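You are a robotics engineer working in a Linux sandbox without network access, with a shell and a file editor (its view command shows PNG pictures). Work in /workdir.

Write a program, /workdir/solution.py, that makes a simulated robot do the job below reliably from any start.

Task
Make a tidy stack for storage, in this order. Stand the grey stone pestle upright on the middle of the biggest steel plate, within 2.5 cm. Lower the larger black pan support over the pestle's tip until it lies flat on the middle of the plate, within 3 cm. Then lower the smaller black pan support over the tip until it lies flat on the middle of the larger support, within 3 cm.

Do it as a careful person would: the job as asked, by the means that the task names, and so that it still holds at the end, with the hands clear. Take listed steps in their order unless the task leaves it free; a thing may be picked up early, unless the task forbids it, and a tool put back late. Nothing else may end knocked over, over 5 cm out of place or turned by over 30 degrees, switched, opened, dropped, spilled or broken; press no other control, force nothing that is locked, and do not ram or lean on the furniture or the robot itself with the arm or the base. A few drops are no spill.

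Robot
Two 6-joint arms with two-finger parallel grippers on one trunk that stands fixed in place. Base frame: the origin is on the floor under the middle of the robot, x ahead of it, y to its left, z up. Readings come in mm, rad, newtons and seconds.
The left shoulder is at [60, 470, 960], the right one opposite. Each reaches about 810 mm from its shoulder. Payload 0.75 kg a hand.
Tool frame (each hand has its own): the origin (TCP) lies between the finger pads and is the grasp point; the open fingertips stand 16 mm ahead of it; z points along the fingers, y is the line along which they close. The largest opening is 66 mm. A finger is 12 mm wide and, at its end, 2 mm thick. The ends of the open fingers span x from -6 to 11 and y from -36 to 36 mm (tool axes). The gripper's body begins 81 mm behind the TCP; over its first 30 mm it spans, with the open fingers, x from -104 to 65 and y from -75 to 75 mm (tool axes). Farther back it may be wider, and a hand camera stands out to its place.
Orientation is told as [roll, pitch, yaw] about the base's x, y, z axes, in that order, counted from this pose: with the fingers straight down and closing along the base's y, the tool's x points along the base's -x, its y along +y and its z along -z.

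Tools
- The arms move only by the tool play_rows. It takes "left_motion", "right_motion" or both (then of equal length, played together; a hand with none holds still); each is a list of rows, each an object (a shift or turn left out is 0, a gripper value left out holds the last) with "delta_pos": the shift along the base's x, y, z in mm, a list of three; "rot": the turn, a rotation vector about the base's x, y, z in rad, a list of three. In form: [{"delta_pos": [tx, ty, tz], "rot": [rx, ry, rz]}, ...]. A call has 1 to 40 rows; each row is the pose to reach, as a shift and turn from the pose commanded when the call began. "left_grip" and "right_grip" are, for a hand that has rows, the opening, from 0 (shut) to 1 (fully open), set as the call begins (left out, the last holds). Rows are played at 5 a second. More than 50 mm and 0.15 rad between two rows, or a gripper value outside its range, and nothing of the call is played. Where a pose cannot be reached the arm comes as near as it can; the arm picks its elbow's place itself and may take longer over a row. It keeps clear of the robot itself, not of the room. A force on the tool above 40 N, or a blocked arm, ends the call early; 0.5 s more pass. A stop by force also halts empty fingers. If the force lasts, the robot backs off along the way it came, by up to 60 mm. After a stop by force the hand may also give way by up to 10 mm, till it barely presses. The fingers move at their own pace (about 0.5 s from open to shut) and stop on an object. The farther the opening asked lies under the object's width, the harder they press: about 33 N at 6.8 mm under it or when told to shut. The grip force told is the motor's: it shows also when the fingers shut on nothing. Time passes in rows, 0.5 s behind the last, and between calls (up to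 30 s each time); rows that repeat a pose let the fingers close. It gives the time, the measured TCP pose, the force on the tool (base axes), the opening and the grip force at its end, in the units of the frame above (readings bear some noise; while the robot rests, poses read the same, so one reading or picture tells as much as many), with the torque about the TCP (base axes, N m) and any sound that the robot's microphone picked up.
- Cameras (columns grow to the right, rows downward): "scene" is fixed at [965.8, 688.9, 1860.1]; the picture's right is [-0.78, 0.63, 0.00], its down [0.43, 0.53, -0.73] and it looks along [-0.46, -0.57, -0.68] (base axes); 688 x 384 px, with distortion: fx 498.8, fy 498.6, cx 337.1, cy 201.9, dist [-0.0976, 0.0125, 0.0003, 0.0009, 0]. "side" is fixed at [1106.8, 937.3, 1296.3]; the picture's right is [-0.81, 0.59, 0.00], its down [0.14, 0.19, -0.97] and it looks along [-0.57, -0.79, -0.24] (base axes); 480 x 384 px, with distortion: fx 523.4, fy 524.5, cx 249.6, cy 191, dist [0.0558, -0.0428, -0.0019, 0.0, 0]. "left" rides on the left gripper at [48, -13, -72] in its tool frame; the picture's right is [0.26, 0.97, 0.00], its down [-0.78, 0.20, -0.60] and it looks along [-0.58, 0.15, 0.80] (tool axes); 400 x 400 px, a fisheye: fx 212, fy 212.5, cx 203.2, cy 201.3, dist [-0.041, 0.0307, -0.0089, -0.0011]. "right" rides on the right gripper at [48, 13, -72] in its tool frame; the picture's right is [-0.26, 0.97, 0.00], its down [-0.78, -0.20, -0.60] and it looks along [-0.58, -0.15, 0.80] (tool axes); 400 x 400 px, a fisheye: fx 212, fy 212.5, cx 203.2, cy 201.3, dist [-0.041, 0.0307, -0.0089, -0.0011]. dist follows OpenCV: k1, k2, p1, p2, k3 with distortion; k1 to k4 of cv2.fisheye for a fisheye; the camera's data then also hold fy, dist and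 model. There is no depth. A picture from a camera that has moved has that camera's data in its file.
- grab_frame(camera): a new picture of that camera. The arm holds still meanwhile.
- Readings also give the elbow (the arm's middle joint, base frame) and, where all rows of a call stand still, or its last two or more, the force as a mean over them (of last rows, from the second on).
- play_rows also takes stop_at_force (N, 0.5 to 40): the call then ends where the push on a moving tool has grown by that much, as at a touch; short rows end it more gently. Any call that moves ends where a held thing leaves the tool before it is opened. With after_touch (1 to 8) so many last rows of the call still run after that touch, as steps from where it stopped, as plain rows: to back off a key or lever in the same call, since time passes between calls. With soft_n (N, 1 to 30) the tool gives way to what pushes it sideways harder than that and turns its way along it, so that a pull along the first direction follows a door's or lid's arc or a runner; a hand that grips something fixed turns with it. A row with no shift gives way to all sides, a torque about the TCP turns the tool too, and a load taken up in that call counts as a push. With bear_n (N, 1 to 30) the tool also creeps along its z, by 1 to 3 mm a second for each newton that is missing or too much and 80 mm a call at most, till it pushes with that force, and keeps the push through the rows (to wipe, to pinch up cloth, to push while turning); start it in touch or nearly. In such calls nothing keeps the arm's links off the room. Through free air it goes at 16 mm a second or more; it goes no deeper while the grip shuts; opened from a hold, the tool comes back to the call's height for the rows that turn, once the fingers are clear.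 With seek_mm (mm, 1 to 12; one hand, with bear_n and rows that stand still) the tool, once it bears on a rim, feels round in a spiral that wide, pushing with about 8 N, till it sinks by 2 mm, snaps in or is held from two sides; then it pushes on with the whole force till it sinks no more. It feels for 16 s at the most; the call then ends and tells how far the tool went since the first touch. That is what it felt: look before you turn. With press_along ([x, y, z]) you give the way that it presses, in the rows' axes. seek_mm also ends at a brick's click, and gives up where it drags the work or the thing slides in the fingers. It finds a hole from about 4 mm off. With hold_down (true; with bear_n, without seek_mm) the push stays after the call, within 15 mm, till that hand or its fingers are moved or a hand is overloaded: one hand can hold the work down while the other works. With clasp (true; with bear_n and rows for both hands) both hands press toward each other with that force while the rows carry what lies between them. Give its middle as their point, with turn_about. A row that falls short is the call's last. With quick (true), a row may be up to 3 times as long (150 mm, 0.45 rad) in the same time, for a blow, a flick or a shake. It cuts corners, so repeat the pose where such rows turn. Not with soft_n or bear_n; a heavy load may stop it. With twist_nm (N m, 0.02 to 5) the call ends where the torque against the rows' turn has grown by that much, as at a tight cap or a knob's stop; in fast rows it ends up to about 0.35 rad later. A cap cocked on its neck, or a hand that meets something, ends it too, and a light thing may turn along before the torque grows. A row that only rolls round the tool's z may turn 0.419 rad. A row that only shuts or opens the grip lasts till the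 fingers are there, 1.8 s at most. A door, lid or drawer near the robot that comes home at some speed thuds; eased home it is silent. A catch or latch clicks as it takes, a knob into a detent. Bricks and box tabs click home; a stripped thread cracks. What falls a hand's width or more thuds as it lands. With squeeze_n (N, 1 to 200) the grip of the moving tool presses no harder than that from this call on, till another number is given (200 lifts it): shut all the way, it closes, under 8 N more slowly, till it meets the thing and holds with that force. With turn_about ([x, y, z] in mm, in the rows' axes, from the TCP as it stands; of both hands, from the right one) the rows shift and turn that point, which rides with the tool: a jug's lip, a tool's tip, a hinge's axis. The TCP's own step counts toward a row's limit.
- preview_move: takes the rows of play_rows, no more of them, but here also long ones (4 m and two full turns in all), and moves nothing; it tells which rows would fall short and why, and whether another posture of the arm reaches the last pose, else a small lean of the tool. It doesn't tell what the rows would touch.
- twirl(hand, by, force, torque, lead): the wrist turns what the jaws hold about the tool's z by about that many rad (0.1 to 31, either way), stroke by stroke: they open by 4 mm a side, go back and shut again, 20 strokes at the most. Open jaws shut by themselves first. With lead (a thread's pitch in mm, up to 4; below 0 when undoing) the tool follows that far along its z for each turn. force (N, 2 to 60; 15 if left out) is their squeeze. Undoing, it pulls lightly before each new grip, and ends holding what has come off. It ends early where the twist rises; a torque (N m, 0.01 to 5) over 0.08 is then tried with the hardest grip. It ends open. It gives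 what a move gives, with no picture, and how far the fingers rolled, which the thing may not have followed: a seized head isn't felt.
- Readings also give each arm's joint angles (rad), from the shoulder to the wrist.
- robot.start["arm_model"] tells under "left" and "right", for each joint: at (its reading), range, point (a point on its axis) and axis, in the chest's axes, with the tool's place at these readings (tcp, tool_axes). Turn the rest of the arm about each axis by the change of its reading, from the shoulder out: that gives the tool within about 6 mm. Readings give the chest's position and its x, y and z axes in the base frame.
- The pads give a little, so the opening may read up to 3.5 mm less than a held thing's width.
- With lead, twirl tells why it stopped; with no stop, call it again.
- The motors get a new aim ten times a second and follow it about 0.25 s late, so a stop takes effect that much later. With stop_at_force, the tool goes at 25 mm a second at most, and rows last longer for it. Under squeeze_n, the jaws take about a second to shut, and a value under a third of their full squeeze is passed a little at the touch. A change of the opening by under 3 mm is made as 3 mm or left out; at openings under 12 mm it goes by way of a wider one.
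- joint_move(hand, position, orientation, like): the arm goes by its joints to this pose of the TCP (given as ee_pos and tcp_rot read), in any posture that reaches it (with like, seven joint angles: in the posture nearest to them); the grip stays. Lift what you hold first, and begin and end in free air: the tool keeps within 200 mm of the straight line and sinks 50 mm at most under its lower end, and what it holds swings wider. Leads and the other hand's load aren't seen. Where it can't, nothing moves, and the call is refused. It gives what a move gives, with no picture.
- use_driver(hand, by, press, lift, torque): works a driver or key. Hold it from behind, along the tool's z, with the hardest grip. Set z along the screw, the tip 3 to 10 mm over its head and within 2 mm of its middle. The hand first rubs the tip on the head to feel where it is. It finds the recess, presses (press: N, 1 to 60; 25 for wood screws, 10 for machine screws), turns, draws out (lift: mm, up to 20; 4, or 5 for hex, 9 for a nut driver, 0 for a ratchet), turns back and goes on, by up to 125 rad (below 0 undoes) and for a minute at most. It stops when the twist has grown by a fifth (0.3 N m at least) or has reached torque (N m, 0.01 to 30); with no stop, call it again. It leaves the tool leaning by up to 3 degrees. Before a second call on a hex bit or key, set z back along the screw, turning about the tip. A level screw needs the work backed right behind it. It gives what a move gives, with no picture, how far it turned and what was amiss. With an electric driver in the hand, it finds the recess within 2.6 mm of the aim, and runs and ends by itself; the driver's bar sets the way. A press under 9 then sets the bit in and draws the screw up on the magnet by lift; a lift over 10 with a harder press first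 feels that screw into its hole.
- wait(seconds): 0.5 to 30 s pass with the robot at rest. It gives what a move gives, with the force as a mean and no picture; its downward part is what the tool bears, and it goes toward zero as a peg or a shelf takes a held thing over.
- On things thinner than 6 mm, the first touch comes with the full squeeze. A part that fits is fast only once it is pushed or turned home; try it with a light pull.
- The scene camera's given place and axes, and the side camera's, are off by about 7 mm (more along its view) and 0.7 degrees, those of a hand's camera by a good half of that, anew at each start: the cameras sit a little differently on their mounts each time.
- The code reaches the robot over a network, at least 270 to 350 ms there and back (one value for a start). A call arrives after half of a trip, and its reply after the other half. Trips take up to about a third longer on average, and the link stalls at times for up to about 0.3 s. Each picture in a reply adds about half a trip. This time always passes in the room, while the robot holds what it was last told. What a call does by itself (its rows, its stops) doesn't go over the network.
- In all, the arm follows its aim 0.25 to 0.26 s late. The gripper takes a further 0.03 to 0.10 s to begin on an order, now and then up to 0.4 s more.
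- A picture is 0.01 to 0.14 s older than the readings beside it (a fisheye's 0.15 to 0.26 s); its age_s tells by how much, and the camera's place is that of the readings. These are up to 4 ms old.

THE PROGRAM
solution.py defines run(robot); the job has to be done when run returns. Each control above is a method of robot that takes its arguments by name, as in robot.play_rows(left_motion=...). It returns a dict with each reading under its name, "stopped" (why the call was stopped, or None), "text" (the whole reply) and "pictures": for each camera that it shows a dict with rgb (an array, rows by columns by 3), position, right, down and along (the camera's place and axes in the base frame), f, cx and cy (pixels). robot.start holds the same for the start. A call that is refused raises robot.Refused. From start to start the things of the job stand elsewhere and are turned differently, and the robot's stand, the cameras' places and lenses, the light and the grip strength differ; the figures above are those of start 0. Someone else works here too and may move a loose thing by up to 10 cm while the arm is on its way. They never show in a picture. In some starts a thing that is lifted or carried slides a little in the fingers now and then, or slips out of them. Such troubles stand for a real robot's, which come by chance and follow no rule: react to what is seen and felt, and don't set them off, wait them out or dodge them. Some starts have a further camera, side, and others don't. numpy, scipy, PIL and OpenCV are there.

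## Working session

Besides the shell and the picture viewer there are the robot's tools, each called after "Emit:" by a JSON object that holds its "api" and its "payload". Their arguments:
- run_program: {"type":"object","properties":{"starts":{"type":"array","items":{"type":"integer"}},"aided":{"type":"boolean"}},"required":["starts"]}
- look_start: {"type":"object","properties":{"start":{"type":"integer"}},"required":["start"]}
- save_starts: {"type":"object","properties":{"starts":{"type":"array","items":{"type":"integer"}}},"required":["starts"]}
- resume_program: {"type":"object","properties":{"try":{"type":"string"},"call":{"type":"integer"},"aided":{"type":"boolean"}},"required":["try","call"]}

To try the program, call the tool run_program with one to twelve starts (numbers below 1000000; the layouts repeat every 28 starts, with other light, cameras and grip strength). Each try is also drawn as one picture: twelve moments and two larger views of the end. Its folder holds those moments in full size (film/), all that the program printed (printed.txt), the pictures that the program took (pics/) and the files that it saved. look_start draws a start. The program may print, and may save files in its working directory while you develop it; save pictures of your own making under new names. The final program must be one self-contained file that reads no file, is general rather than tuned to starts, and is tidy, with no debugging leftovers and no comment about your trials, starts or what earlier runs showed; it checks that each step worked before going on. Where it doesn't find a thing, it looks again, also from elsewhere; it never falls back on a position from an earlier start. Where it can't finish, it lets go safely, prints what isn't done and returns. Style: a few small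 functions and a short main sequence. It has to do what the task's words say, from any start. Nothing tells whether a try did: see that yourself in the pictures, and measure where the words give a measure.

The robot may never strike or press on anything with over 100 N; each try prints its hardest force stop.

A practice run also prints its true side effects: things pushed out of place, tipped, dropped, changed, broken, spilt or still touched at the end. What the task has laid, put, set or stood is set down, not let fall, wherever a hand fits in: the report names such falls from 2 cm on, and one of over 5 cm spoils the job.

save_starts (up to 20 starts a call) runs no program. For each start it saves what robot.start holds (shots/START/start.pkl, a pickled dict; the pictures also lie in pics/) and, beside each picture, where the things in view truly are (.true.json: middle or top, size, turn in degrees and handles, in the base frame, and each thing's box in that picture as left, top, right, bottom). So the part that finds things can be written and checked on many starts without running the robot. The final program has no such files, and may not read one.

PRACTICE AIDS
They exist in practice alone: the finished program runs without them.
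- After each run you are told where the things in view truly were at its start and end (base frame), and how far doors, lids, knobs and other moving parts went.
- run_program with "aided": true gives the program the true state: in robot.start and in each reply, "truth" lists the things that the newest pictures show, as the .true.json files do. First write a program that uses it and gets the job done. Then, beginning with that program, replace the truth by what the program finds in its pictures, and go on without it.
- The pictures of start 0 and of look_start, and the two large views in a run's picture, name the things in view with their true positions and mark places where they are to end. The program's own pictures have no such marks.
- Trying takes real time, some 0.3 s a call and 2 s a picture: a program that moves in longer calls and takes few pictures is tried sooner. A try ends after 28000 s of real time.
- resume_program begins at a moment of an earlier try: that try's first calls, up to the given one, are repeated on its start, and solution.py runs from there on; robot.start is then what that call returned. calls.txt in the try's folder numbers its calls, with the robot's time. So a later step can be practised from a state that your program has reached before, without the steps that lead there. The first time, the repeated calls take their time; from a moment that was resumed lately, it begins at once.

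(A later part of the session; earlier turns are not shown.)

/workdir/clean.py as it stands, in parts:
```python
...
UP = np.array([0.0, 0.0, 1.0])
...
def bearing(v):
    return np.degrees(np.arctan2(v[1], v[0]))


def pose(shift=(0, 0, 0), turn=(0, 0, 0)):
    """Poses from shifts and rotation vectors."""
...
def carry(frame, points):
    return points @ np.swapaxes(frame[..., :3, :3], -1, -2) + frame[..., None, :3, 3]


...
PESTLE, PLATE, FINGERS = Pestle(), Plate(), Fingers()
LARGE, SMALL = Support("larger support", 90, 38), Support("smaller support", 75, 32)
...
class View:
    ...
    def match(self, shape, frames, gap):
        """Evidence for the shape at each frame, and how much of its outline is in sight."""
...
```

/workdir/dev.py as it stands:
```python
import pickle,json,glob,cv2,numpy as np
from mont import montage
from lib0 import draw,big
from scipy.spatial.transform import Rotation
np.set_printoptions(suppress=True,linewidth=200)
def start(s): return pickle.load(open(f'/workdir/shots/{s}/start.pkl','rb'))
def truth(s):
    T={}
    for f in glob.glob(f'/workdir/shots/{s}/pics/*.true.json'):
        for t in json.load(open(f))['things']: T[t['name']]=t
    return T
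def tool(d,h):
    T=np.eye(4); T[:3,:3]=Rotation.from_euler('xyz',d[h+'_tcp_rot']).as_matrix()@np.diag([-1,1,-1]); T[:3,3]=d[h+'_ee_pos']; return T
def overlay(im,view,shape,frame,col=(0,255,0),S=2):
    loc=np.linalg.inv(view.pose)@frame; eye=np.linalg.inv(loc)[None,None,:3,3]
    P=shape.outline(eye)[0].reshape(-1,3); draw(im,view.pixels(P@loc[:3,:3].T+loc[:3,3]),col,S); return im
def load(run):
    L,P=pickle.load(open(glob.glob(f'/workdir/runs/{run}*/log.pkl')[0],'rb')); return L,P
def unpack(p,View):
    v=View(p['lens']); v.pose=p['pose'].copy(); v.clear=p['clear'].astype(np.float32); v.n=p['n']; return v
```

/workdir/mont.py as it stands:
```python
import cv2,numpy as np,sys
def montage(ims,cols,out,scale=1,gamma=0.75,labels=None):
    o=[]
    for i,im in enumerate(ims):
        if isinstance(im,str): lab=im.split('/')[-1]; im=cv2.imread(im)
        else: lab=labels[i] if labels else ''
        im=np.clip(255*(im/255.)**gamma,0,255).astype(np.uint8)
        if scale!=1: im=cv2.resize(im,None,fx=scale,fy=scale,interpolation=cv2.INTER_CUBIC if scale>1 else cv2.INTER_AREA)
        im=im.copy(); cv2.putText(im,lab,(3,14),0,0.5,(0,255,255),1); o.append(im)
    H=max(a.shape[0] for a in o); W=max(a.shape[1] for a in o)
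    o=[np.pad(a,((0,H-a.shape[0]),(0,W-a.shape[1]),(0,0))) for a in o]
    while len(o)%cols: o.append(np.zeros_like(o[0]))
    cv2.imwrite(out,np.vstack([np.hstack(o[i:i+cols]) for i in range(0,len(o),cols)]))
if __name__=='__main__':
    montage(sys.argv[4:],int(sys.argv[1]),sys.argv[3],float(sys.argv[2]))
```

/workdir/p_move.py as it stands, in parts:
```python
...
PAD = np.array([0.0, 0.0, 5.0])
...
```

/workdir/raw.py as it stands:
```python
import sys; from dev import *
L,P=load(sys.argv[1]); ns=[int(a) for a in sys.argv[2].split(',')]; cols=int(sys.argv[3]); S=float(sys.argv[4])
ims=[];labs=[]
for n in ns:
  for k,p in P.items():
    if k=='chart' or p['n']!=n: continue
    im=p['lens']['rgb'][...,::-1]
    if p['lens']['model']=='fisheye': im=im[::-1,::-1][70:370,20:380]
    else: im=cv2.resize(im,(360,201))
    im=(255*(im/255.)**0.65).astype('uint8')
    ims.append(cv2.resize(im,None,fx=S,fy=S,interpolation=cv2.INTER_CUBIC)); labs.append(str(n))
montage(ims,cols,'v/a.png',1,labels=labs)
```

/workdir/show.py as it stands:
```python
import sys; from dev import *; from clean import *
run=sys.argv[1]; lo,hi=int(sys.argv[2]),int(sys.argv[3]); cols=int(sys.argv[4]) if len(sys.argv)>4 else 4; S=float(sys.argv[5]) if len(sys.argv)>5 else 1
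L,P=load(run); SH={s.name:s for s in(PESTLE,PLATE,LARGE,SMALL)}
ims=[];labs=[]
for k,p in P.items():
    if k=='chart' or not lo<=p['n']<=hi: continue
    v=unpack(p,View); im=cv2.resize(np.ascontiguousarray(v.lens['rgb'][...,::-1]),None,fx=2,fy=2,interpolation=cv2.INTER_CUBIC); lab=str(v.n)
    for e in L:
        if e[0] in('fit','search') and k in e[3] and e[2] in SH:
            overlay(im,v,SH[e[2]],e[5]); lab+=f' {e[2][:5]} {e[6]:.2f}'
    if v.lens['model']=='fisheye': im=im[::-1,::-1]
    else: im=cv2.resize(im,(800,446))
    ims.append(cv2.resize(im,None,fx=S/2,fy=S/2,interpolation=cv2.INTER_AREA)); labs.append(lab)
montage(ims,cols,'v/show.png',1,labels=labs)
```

```bash
cd /workdir && cat > fr.py <<'E'
import glob,pickle,sys
from dev import *
rows=[]
for f in glob.glob('runs/01[4-9]_*/log.pkl'):
    L,P=pickle.load(open(f,'rb'))
    for e in L:
        if e[0]=='call' and e[2]=='play_rows':
            for h,s in(('left',1),('right',-1)):
                if h+'_motion' in e[3]:
                    T=tool(e[4],h); w=T[:3,3]-200*T[:3,2]-[60,470*s,960]
                    rows.append((np.linalg.norm(w),np.linalg.norm(e[4][h+'_contact_force']),np.degrees(e[4][h+'_joint angles'][3])))
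r=np.array(rows)
for a in range(180,610,20):
    k=(r[:,0]>=a)&(r[:,0]<a+20)
    if k.any(): print(a,k.sum(),r[k,1].max().round(1),np.percentile(r[k,1],80).round(1),r[k,2].mean().round())
E
python3 fr.py; cat pl.py; python3 pl.py 0
```

```text
200 1 2.9 2.9 149.0
220 5 7.4 6.3 148.0
240 3 15.6 15.1 142.0
260 5 14.2 13.2 138.0
280 5 13.7 12.3 132.0
300 10 11.7 8.1 130.0
320 16 15.3 13.1 125.0
340 14 11.9 10.7 121.0
360 31 13.9 12.6 116.0
380 33 13.7 12.9 111.0
400 24 20.3 12.9 108.0
420 22 16.4 14.6 101.0
440 23 20.2 17.9 95.0
460 63 20.3 16.3 89.0
480 78 23.1 18.1 83.0
500 41 25.5 20.5 75.0
520 50 24.4 20.8 70.0
540 59 31.7 22.4 60.0
560 21 32.0 27.7 53.0
580 6 40.0 38.3 38.0
import sys; from dev import *; from clean import *
import types
NM={'stone pestle': PESTLE, 'steel dinner plate': PLATE, 'middle pan support': LARGE, 'near pan support': SMALL}
CL=[(600,-390,32,70),(700,-230,104,89),(660,235,90,40),(650,490,68,86)]
def mkarm(side):
    a=Arm.__new__(Arm); a.side=side; a.sign=1 if side=='left' else -1; a.shoulder=np.array([60,470*a.sign,960]); return a
def wr(arm,tool):
    wrist = backed(tool, 200)[:3, 3] - arm.shoulder; reach = norm(wrist)
    slope = np.degrees(np.arcsin(wrist[2] / reach) - np.arccos(min(reach / 606, 1)))
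    down, side, al = tool[:3, 2] @ aim(wrist, bearing(wrist), 90 + slope)[:3, :3]
    return reach, np.degrees(np.arctan2(side,down)), np.degrees(np.arccos(al))
def clut(tool):
    c=carry(tool,np.vstack([HAND,[[0,40,0],[0,-40,0]]])); return min(np.maximum(np.hypot(c[:,0]-x,c[:,1]-y)-r,c[:,2]-860-h).min() for x,y,r,h in CL)
rng=np.random.default_rng(1); J=float(sys.argv[1])
for s in range(28):
    T=truth(s); k=types.SimpleNamespace(arms=[mkarm('left'),mkarm('right')],places={})
    for n,sh in NM.items():
        c=np.array(T[n]['centre'][:2])+(J*level(rng.uniform(0,360))[:2] if sh is not PLATE else 0)
        k.places[sh]=pose((*c,860),(T[n]['yaw']+45)*UP)
    out=f'{s:2d}'
    for th in ORDER:
        arm,grip,goal=plan(k,th); t=k.places[th]@grip; e=goal@grip; ab=raised(e,60) if th is PESTLE else lifted(pitched(e,72),CARRY)
        a=wr(arm,t); b=wr(arm,e); c=wr(arm,ab)
        out+=f" |{arm.side[0]} h{bearing(t[:3,2]):4.0f} r{a[0]:3.0f} j{a[1]:4.0f},{a[2]:2.0f} c{crowding(k,th,t)-(bearing(t[:3,2])/70)**2:3.1f} {min(99,clut(t)):2.0f}>h{bearing(e[:3,2]):3.0f} j{b[1]:4.0f},{b[2]:2.0f} r{c[0]:3.0f} {min(99,clut(e)):2.0f}"
        k.places[th]=goal
    print(out)
 0 |l h  -1 r402 j  69,54 c0.0 99>h-30 j  34,24 r554 99 |r h -45 r363 j -63,76 c0.0 99>h 10 j -77,42 r559 99 |l h  48 r452 j  59,83 c0.0 99>h-20 j  83,28 r523 99
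 1 |l h  -2 r370 j  68,58 c0.0 99>h-30 j  34,24 r554 99 |r h -45 r423 j -61,81 c0.0 99>h 10 j -77,42 r559 99 |l h  37 r348 j  66,73 c0.0 99>h-20 j  83,28 r523 99
 2 |l h   5 r412 j  66,61 c0.0 99>h-30 j  34,24 r554 99 |r h -39 r316 j -72,68 c0.0 99>h 10 j -77,42 r559 99 |l h  48 r375 j  57,82 c0.0 99>h-20 j  83,28 r523 99
 3 |l h   0 r403 j  66,62 c0.0 99>h-10 j  55,39 r546 84 |r h  -5 r223 j-102,51 c0.0 99>h 20 j -75,34 r571 99 |l h  59 r307 j  71,69 c0.0 99>h-20 j  95,25 r488 83
 4 |l h   6 r396 j  64,68 c0.0 99>h-30 j  34,24 r554 99 |r h -49 r377 j -59,80 c0.0 99>h 10 j -77,42 r559 99 |l h  88 r497 j  39,108 c0.0 99>h-20 j  83,28 r523 99
 5 |r h  -3 r507 j -61,66 c0.0 99>h 30 j -21,24 r570 62 |r h -42 r354 j -76,64 c0.0 96>h 10 j -81,35 r549 87 |l h  46 r398 j  59,81 c0.0 99>h-30 j  59,18 r571 98
 6 |l h  -2 r484 j  63,61 c0.0 99>h-30 j  34,24 r554 99 |r h -57 r472 j -52,93 c0.0 99>h 10 j -77,42 r559 99 |l h  33 r272 j  85,60 c0.0 99>h-20 j  83,28 r523 99
 7 |l h   2 r285 j  70,58 c0.0 99>h-30 j  34,24 r554 99 |r h  -1 r192 j-105,51 c0.0 99>h 10 j -77,42 r559 99 |l h  47 r340 j  74,66 c0.0 99>h-20 j  83,28 r523 99
 8 |l h   7 r501 j  61,71 c0.0 99>h-30 j  34,24 r554 99 |r h -59 r422 j -56,86 c0.0 99>h 10 j -77,42 r559 99 |l h  92 r496 j  43,105 c0.0 60>h-20 j  83,28 r523 99
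 9 |l h  -2 r421 j  66,62 c0.0 99>h-30 j  34,24 r554 99 |r h -41 r325 j -73,67 c0.0 99>h 10 j -77,42 r559 99 |l h  51 r381 j  57,82 c0.0 99>h-20 j  83,28 r523 99
10 |l h  -6 r410 j  67,59 c0.0 99>h-10 j  55,39 r546 84 |r h -17 r290 j -79,63 c0.0 99>h 20 j -75,34 r571 99 |l h  11 r187 j 100,53 c0.0 99>h-20 j  95,25 r488 83
11 |l h   3 r467 j  63,65 c0.0 99>h-30 j  34,24 r554 99 |r h -66 r450 j -48,95 c0.0 99>h 10 j -77,42 r559 99 |l h  15 r260 j  94,54 c0.0 99>h-20 j  83,28 r523 99
12 |l h   6 r332 j  71,53 c0.0 99>h-10 j  55,39 r546 84 |r h -44 r372 j -59,80 c0.0 99>h 20 j -75,34 r571 99 |l h  40 r331 j  70,70 c0.0 99>h-20 j  95,25 r488 83
13 |l h  -1 r406 j  73,37 c0.0 80>h-30 j  34,24 r554 99 |r h -28 r336 j -70,70 c0.0 99>h 10 j -77,42 r559 99 |l h  37 r323 j  72,68 c0.0 99>h-20 j  83,28 r523 99
14 |l h   0 r404 j  66,61 c0.0 99>h-30 j  34,24 r554 99 |r h -39 r280 j -72,68 c0.0 99>h 10 j -77,42 r559 99 |l h  54 r349 j  58,80 c0.0 99>h-20 j  83,28 r523 99
15 |l h   4 r403 j  67,59 c0.0 99>h-30 j  34,24 r554 99 |r h -46 r334 j -66,73 c0.0 99>h 10 j -77,42 r559 99 |l h  49 r351 j  65,74 c0.0 99>h-20 j  83,28 r523 99
16 |l h  -5 r388 j  71,51 c0.0 99>h-30 j  34,24 r554 99 |r h -54 r454 j -56,87 c0.0 99>h 10 j -77,42 r559 99 |l h  67 r402 j  57,83 c0.0 99>h-20 j  83,28 r523 99
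17 |l h  -1 r354 j  72,50 c0.0 99>h-10 j  55,39 r546 84 |r h -58 r498 j -53,95 c0.0 99>h 20 j -75,34 r571 99 |l h  45 r310 j  71,69 c0.0 99>h-20 j  95,25 r488 83
18 |l h  -6 r376 j  75,39 c0.0 99>h-40 j  12,26 r583 99 |r h -90 r443 j -43,98 c0.0 99>h  0 j -76,50 r552 99 |l h  63 r431 j  55,86 c0.0 99>h-30 j  77,20 r541 99
19 |l h   6 r322 j  67,63 c0.0 99>h-40 j  12,26 r583 99 |r h -19 r237 j -85,60 c0.0 99>h  0 j -76,50 r552 99 |l h  45 r445 j  60,83 c0.0 99>h-30 j  77,20 r541 99
20 |l h   8 r370 j  75,41 c0.0 80>h-10 j  55,39 r546 84 |r h  11 r240 j-117,43 c0.0 99>h 20 j -75,34 r571 99 |l h  47 r316 j  69,70 c0.0 99>h-20 j  95,25 r488 83
21 |l h  -2 r430 j  65,63 c0.0 99>h-30 j  34,24 r554 99 |r h   5 r203 j-120,45 c0.0 99>h 10 j -77,42 r559 99 |l h  67 r387 j  52,87 c0.0 99>h-20 j  83,28 r523 99
22 |r h   2 r504 j -61,68 c0.0 99>h 10 j -54,42 r560 93 |r h  73 r338 j  59,79 c0.0 99>h-10 j -69,62 r588 99 |l h  49 r382 j  54,85 c0.0 99>h-30 j  77,20 r541 99
23 |l h   2 r418 j  65,64 c0.0 99>h-30 j  34,24 r554 99 |r h -57 r484 j -53,94 c0.0 99>h 10 j -77,42 r559 99 |l h  40 r359 j  66,73 c0.0 99>h-20 j  83,28 r523 99
24 |r h   1 r496 j -61,69 c0.0 99>h 10 j -54,42 r560 93 |r h -82 r433 j -49,93 c0.0 99>h  0 j -76,50 r552 99 |l h  49 r391 j  53,86 c0.0 99>h-30 j  77,20 r541 99
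25 |l h  -0 r307 j  81,34 c0.0 99>h-10 j  55,39 r546 84 |r h -27 r384 j -70,70 c0.0 99>h 20 j -75,34 r571 99 |l h  47 r276 j  78,64 c0.0 99>h-20 j  95,25 r488 83
26 |r h  -0 r470 j -63,64 c0.0 99>h 10 j -54,42 r560 93 |r h -19 r217 j -87,59 c0.0 99>h  0 j -76,50 r552 99 |l h  46 r414 j  57,84 c0.0 99>h-30 j  77,20 r541 99
27 |l h   1 r350 j  72,52 c0.0 99>h-10 j  55,39 r546 84 |r h -49 r394 j -55,84 c0.0 99>h 20 j -75,34 r571 99 |l h  49 r392 j  59,81 c0.0 99>h-20 j  95,25 r488 83
```

```bash
cd /workdir && cat > summ.py <<'E'
import glob,pickle,sys,re
from dev import *; from clean import *
np.set_printoptions(precision=1,suppress=True)
NM={'pestle':'stone pestle','larger support':'middle pan support','smaller support':'near pan support','plate':'steel dinner plate'}
for pat in sys.argv[1:]:
  for f in sorted(glob.glob(f'runs/{pat}*/log.pkl')):
    L,P=pickle.load(open(f,'rb')); print('==',f)
    fg=[e for e in L if e[0]=='fit' and e[2]=='fingers']
    mount={h:inv(e[5])@P[e[3][0]]['pose'] for h,e in zip(('left','right'),fg)}
    last=None; held=None; prevT={}; fmax=0
    for i,e in enumerate(L):
        if e[0]=='fit' and len(e[3])==1: last=e
        if e[0]=='call':
            T={t['name']:t for t in e[4].get('truth') or []}
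            if e[2]=='play_rows':
                h='left' if 'left_motion' in e[3] else 'right'
                F=norm(e[4][h+'_contact_force']); k=F*np.sin(e[4][h+'_joint angles'][3]); fmax=max(fmax,k)
                g=e[3].get(h+'_grip')
                if g==0 and held is None:
                    t=P[last[3][0]]['pose']@inv(mount[h]); G=inv(last[5])@t; pad=carry(G,PAD[None])[0]
                    hd=bearing(G[:3,2]); q=round(hd/90)*90 if last[2]!='pestle' else hd
                    pad=pose(turn=-q*UP)[:3,:3]@pad
                    held=last[2]; print(f" [{e[1]}] grip {held} {h} pad={pad} dh={hd-q:.0f} pitch={np.degrees(np.arccos(-G[2,2])):.0f} roll={np.degrees(G[2,1]):.0f} w={e[4][h+'_width']} gf={e[4][h+'_grasp_force']}")
                if e[4]['stopped']: print(f"   [{e[1]}] STOP {e[4]['stopped'][:70]}", {k:T[NM[held]][k] for k in('centre','tilt')} if held and NM[held] in T else '')
                if g==1 and held:
                    a,b=prevT.get(NM[held]),T.get(NM[held])
                    if a and b: print(f"   [{e[1]}] release {a['centre']} tilt {a['tilt']} -> {b['centre']} tilt {b['tilt']}")
                    held=None
            prevT=T
    print('  max F*sin(elbow)',round(fmax,1))
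E
python3 summ.py 014 015; python3 -c "
from dev import *
s=start(0)
for j in s['arm_model']['left']['joints'] if 'joints' in s['arm_model']['left'] else s['arm_model']['left'].items(): print(j)
import collections
print(collections.Counter(tuple(truth(i)['steel dinner plate']['centre']) for i in range(28)))
print([(i,truth(i)['steel dinner plate']['centre'][:2]) for i in range(28) if truth(i)['steel dinner plate']['centre'][1]<0])"
```

```text
== runs/014_start0/log.pkl
 [16] grip pestle left pad=[  2.2  -0.6 113.8] dh=0 pitch=57 roll=0 w=27.6 gf=32.8
   [38] release [568.0, 9.0, 944.0] tilt 1 -> [567.0, 8.0, 940.0] tilt 0
 [51] grip larger support right pad=[-52.9  -0.5  30.5] dh=0 pitch=62 roll=0 w=9.8 gf=19.6
   [77] release [564.0, 12.0, 883.0] tilt 0 -> [564.0, 12.0, 882.0] tilt 0
 [91] grip smaller support left pad=[-45.8  -0.   31.2] dh=-0 pitch=62 roll=0 w=9.8 gf=20.6
   [117] release [569.0, 12.0, 914.0] tilt 0 -> [569.0, 12.0, 914.0] tilt 0
  max F*sin(elbow) 25.6
== runs/015_start1/log.pkl
 [15] grip pestle left pad=[ -0.3   0.8 117.6] dh=0 pitch=57 roll=-1 w=27.3 gf=28.0
   [35] release [569.0, 15.0, 941.0] tilt 1 -> [570.0, 15.0, 940.0] tilt 0
 [49] grip larger support right pad=[-52.5   1.7  31.1] dh=-1 pitch=62 roll=-0 w=9.6 gf=17.9
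   [78] release [570.0, 13.0, 883.0] tilt 0 -> [570.0, 13.0, 882.0] tilt 0
 [91] grip smaller support left pad=[-48.9  -0.5  34.5] dh=2 pitch=62 roll=-0 w=9.9 gf=16.7
   [118] release [566.0, 14.0, 914.0] tilt 0 -> [566.0, 14.0, 914.0] tilt 0
  max F*sin(elbow) 23.7
== runs/015_start2/log.pkl
 [20] grip pestle left pad=[ -1.8   0.3 114.6] dh=0 pitch=57 roll=-0 w=27.6 gf=33.2
   [21] STOP stopped in row 8 (left hand): the held thing left the tool; the comman {'centre': [377.0, 123.0, 936.0], 'tilt': 0}
   [22] release [377.0, 123.0, 936.0] tilt 0 -> [377.0, 123.0, 936.0] tilt 0
 [39] grip pestle left pad=[  0.1  -0.1 116.9] dh=0 pitch=57 roll=0 w=27.3 gf=33.0
   [60] release [569.0, 10.0, 943.0] tilt 1 -> [568.0, 11.0, 940.0] tilt 0
 [73] grip larger support right pad=[-51.2  -0.3  35. ] dh=0 pitch=62 roll=0 w=9.8 gf=16.7
   [74] STOP stopped in row 8 (right hand): the held thing left the tool; the comma {'centre': [425.0, -371.0, 878.0], 'tilt': 0}
   [75] release [425.0, -371.0, 878.0] tilt 0 -> [425.0, -371.0, 878.0] tilt 0
 [88] grip larger support right pad=[-50.3  -0.1  34.3] dh=0 pitch=62 roll=1 w=9.8 gf=20.7
   [89] STOP stopped in row 8 (right hand): the held thing left the tool; the comma {'centre': [415.0, -372.0, 878.0], 'tilt': 0}
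   [90] release [415.0, -372.0, 878.0] tilt 0 -> [415.0, -372.0, 878.0] tilt 0
 [103] grip larger support right pad=[-51.4   0.6  34.2] dh=0 pitch=62 roll=1 w=9.8 gf=20.2
   [130] release [565.0, 12.0, 882.0] tilt 0 -> [566.0, 12.0, 882.0] tilt 0
 [144] grip smaller support left pad=[-46.    1.4  31.8] dh=1 pitch=62 roll=-0 w=9.8 gf=19.9
   [170] release [567.0, 13.0, 914.0] tilt 0 -> [567.0, 13.0, 914.0] tilt 0
  max F*sin(elbow) 25.3
== runs/015_start3/log.pkl
 [18] grip pestle left pad=[ -0.2  -0.1 114. ] dh=0 pitch=57 roll=0 w=26.9 gf=25.6
   [41] release [568.0, 59.0, 945.0] tilt 1 -> [566.0, 59.0, 940.0] tilt 0
 [54] grip larger support right pad=[-54.2   1.   29.4] dh=-0 pitch=62 roll=0 w=9.8 gf=16.4
   [83] release [566.0, 59.0, 885.0] tilt 2 -> [566.0, 59.0, 882.0] tilt 0
 [98] grip smaller support left pad=[-48.3   0.1  30.3] dh=0 pitch=62 roll=-0 w=9.7 gf=16.0
   [124] release [562.0, 61.0, 914.0] tilt 0 -> [563.0, 61.0, 914.0] tilt 0
  max F*sin(elbow) 26.0
== runs/015_start4/log.pkl
 [17] grip pestle left pad=[  0.1   1.9 115.6] dh=0 pitch=57 roll=-0 w=27.3 gf=33.0
   [40] release [569.0, 10.0, 945.0] tilt 1 -> [569.0, 9.0, 940.0] tilt 0
 [54] grip larger support right pad=[-51.6   0.4  29.7] dh=-0 pitch=62 roll=0 w=9.7 gf=20.7
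   [80] release [570.0, 9.0, 883.0] tilt 0 -> [570.0, 9.0, 882.0] tilt 0
 [95] grip smaller support left pad=[-48.3   1.2  32.8] dh=1 pitch=62 roll=-0 w=9.7 gf=20.4
   [124] release [565.0, 6.0, 914.0] tilt 0 -> [565.0, 6.0, 914.0] tilt 0
  max F*sin(elbow) 24.3
== runs/015_start5/log.pkl
 [20] grip pestle right pad=[ -1.8   1.8 113.8] dh=0 pitch=57 roll=0 w=27.5 gf=21.8
   [21] STOP stopped in row 8 (right hand): the held thing left the tool; the comma {'centre': [394.0, -19.0, 936.0], 'tilt': 0}
   [22] release [394.0, -19.0, 936.0] tilt 0 -> [394.0, -19.0, 936.0] tilt 0
 [40] grip pestle right pad=[ -0.1   0.3 113.4] dh=0 pitch=57 roll=-0 w=27.7 gf=22.2
   [58] STOP stopped in row 3 (right hand): the force on the tool passed its limit  {'centre': [618.0, -38.0, 940.0], 'tilt': 1}
   [60] STOP stopped in row 5 (right hand): the force on the tool passed its limit  {'centre': [604.0, -36.0, 959.0], 'tilt': 4}
   [73] release [307.0, -579.0, 918.0] tilt 7 -> [288.0, -451.0, 18.0] tilt 92
  max F*sin(elbow) 24.6
== runs/015_start6/log.pkl
 [16] grip pestle left pad=[  2.   -0.7 115.5] dh=0 pitch=57 roll=-0 w=27.0 gf=33.0
   [36] release [391.0, 25.0, 940.0] tilt 1 -> [392.0, 26.0, 936.0] tilt 0
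 [51] grip pestle left pad=[  1.4  -0.8 117.4] dh=0 pitch=57 roll=0 w=27.0 gf=32.7
   [76] release [571.0, 10.0, 940.0] tilt 1 -> [570.0, 10.0, 940.0] tilt 0
 [89] grip larger support right pad=[-52.8  -0.1  30.4] dh=0 pitch=62 roll=-0 w=9.9 gf=16.4
   [117] release [571.0, 8.0, 886.0] tilt 2 -> [571.0, 8.0, 882.0] tilt 0
 [131] grip smaller support left pad=[-45.4  -1.   32.2] dh=0 pitch=62 roll=-0 w=9.9 gf=16.0
   [158] release [572.0, 15.0, 914.0] tilt 0 -> [572.0, 15.0, 914.0] tilt 0
  max F*sin(elbow) 26.9
('at', [1.0451, 0.21066, 0.0, 1.23133, 0.00105, 1.71287, 1.04371])
('range', [[-3.05433, 3.05433], [-1.81514, 1.22173], [0.0, 0.0], [0.03491, 3.10669], [-3.05433, 3.05433], [-1.8326, 2.19911], [-3.05433, 3.05433]])
('point', [[60.0, 470.0, -48.1], [60.0, 470.0, 0.0], [60.0, 470.0, 0.0], [120.7, 365.4, 280.9], [220.2, 193.8, 306.6], [270.0, 108.0, 319.4], [269.2, 109.2, 214.7]])
('axis', [[0.0, 0.0, -1.0], [0.865, 0.5018, 0.0], [0.0, 0.0, 0.0], [0.865, 0.5018, 0.0], [-0.4977, 0.8578, -0.1284], [0.865, 0.5017, -0.0011], [0.0076, -0.011, 0.9999]])
('slides', [False, False, False, False, False, False, False])
('tcp', [268.6, 110.2, 119.7])
('tool_axes', [[-1.0, 0.0007, 0.0068], [0.0007, 0.9999, 0.011], [-0.0068, 0.011, -0.9999]])
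Counter({(570.0, 10.0, 872.0): 15, (570.0, 60.0, 872.0): 7, (570.0, -40.0, 872.0): 5, (620.0, -40.0, 872.0): 1})
[(5, [620.0, -40.0]), (18, [570.0, -40.0]), (19, [570.0, -40.0]), (22, [570.0, -40.0]), (24, [570.0, -40.0]), (26, [570.0, -40.0])]
```

```bash
cd /workdir && python3 show.py 015_start3 128 131 3 1.3 && grep "smaller support r=" runs/015_start3/printed.txt | cut -c1-60 | tr '\n' ';'
```

```text
      search smaller support r=0.43 at [438.4 494.  858.5] t;      fit smaller support r=0.43 at [438.5 493.9 858.3] tilt;      fit smaller support r=0.43 at [438.7 494.1 858.4] tilt;      fit smaller support r=0.44 at [438.7 493.9 858.4] tilt;      fit smaller support r=0.44 at [438.6 494.1 858.3] tilt;      fit smaller support r=0.44 at [438.7 493.9 858.4] tilt;      fit smaller support r=0.39 at [438.7 495.2 857.8] tilt;      fit smaller support r=0.43 at [439.5 496.7 858.7] tilt;      fit smaller support r=0.30 at [440.4 496.8 861.1] tilt;      fit smaller support r=0.36 at [ 435.8  491.1 1090.2] t;      fit smaller support r=0.31 at [ 532.4   68.1 1091.1] t;      fit smaller support r=0.29 at [ 559.4   60.  1033. ] t;      fit smaller support r=0.26 at [559.2  58.1 971.7] tilt;      fit smaller support r=0.18 at [561.6  57.6 943.8] tilt;      fit smaller support r=0.21 at [562.7  58.1 896. ] tilt;      search smaller support r=0.02 at [430.1 -28.1 860.9] t;      fit smaller support r=0.23 at [562.7  58.5 894.8] tilt;
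```

View /workdir/v/show.png

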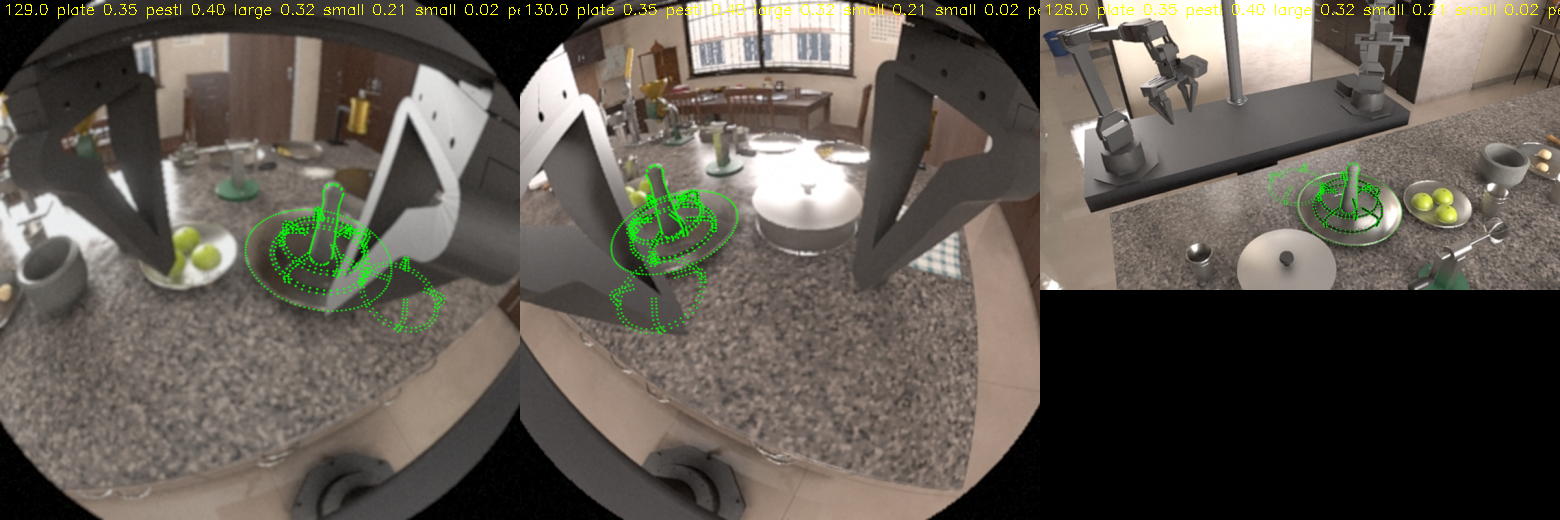

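```bash
cd /workdir && cat > pv.py <<'E'
import glob,pickle,sys
from dev import *; from clean import *
SH={s.name:s for s in(PESTLE,PLATE,LARGE,SMALL)}
np.set_printoptions(precision=2)
for pat in sys.argv[1:]:
  for f in sorted(glob.glob(f'runs/{pat}*/log.pkl')):
    L,P=pickle.load(open(f,'rb')); print('==',f)
    for e in L:
        if e[0]=='fit' and e[2] in SH and len(e[3])==3 and e[6]<0.3:
            vs=[unpack(P[k],View) for k in e[3]]
            m=np.array([v.match(SH[e[2]],e[5][None],1.2) for v in vs])[...,0]
            print(e[1],e[2],round(e[6],2),'z',e[5][2,3].round(),'per view',m[:,0]/(m[:,1]+1e-6),'seen',m[:,1])
E
python3 pv.py 014 015_start[12346]; python3 raw.py 015_start3 119,120,121,128,129,130 3 1.4
```

```text
== runs/014_start0/log.pkl
97 smaller support 0.29 z 1084.0 per view [0.34 0.34 0.  ] seen [1.  0.9 0. ]
114 smaller support 0.28 z 932.0 per view [0.34 0.23 0.31] seen [1.   0.92 0.78]
== runs/015_start1/log.pkl
== runs/015_start2/log.pkl
== runs/015_start3/log.pkl
64 larger support 0.27 z 1085.0 per view [0.28 0.12 0.41] seen [1.   0.73 0.9 ]
113 smaller support 0.29 z 1033.0 per view [0.37 0.29 0.24] seen [1.   0.86 0.69]
117 smaller support 0.26 z 972.0 per view [0.43 0.08 0.29] seen [1.   0.87 0.68]
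121 smaller support 0.18 z 944.0 per view [ 0.35  0.3  -0.19] seen [1.   0.86 0.67]
130 smaller support 0.21 z 896.0 per view [0.36 0.06 0.2 ] seen [1.   0.75 0.64]
130 smaller support 0.23 z 895.0 per view [0.38 0.07 0.25] seen [1.   0.75 0.64]
== runs/015_start4/log.pkl
121 smaller support 0.26 z 934.0 per view [0.33 0.2  0.28] seen [1.   0.84 0.69]
== runs/015_start6/log.pkl
```

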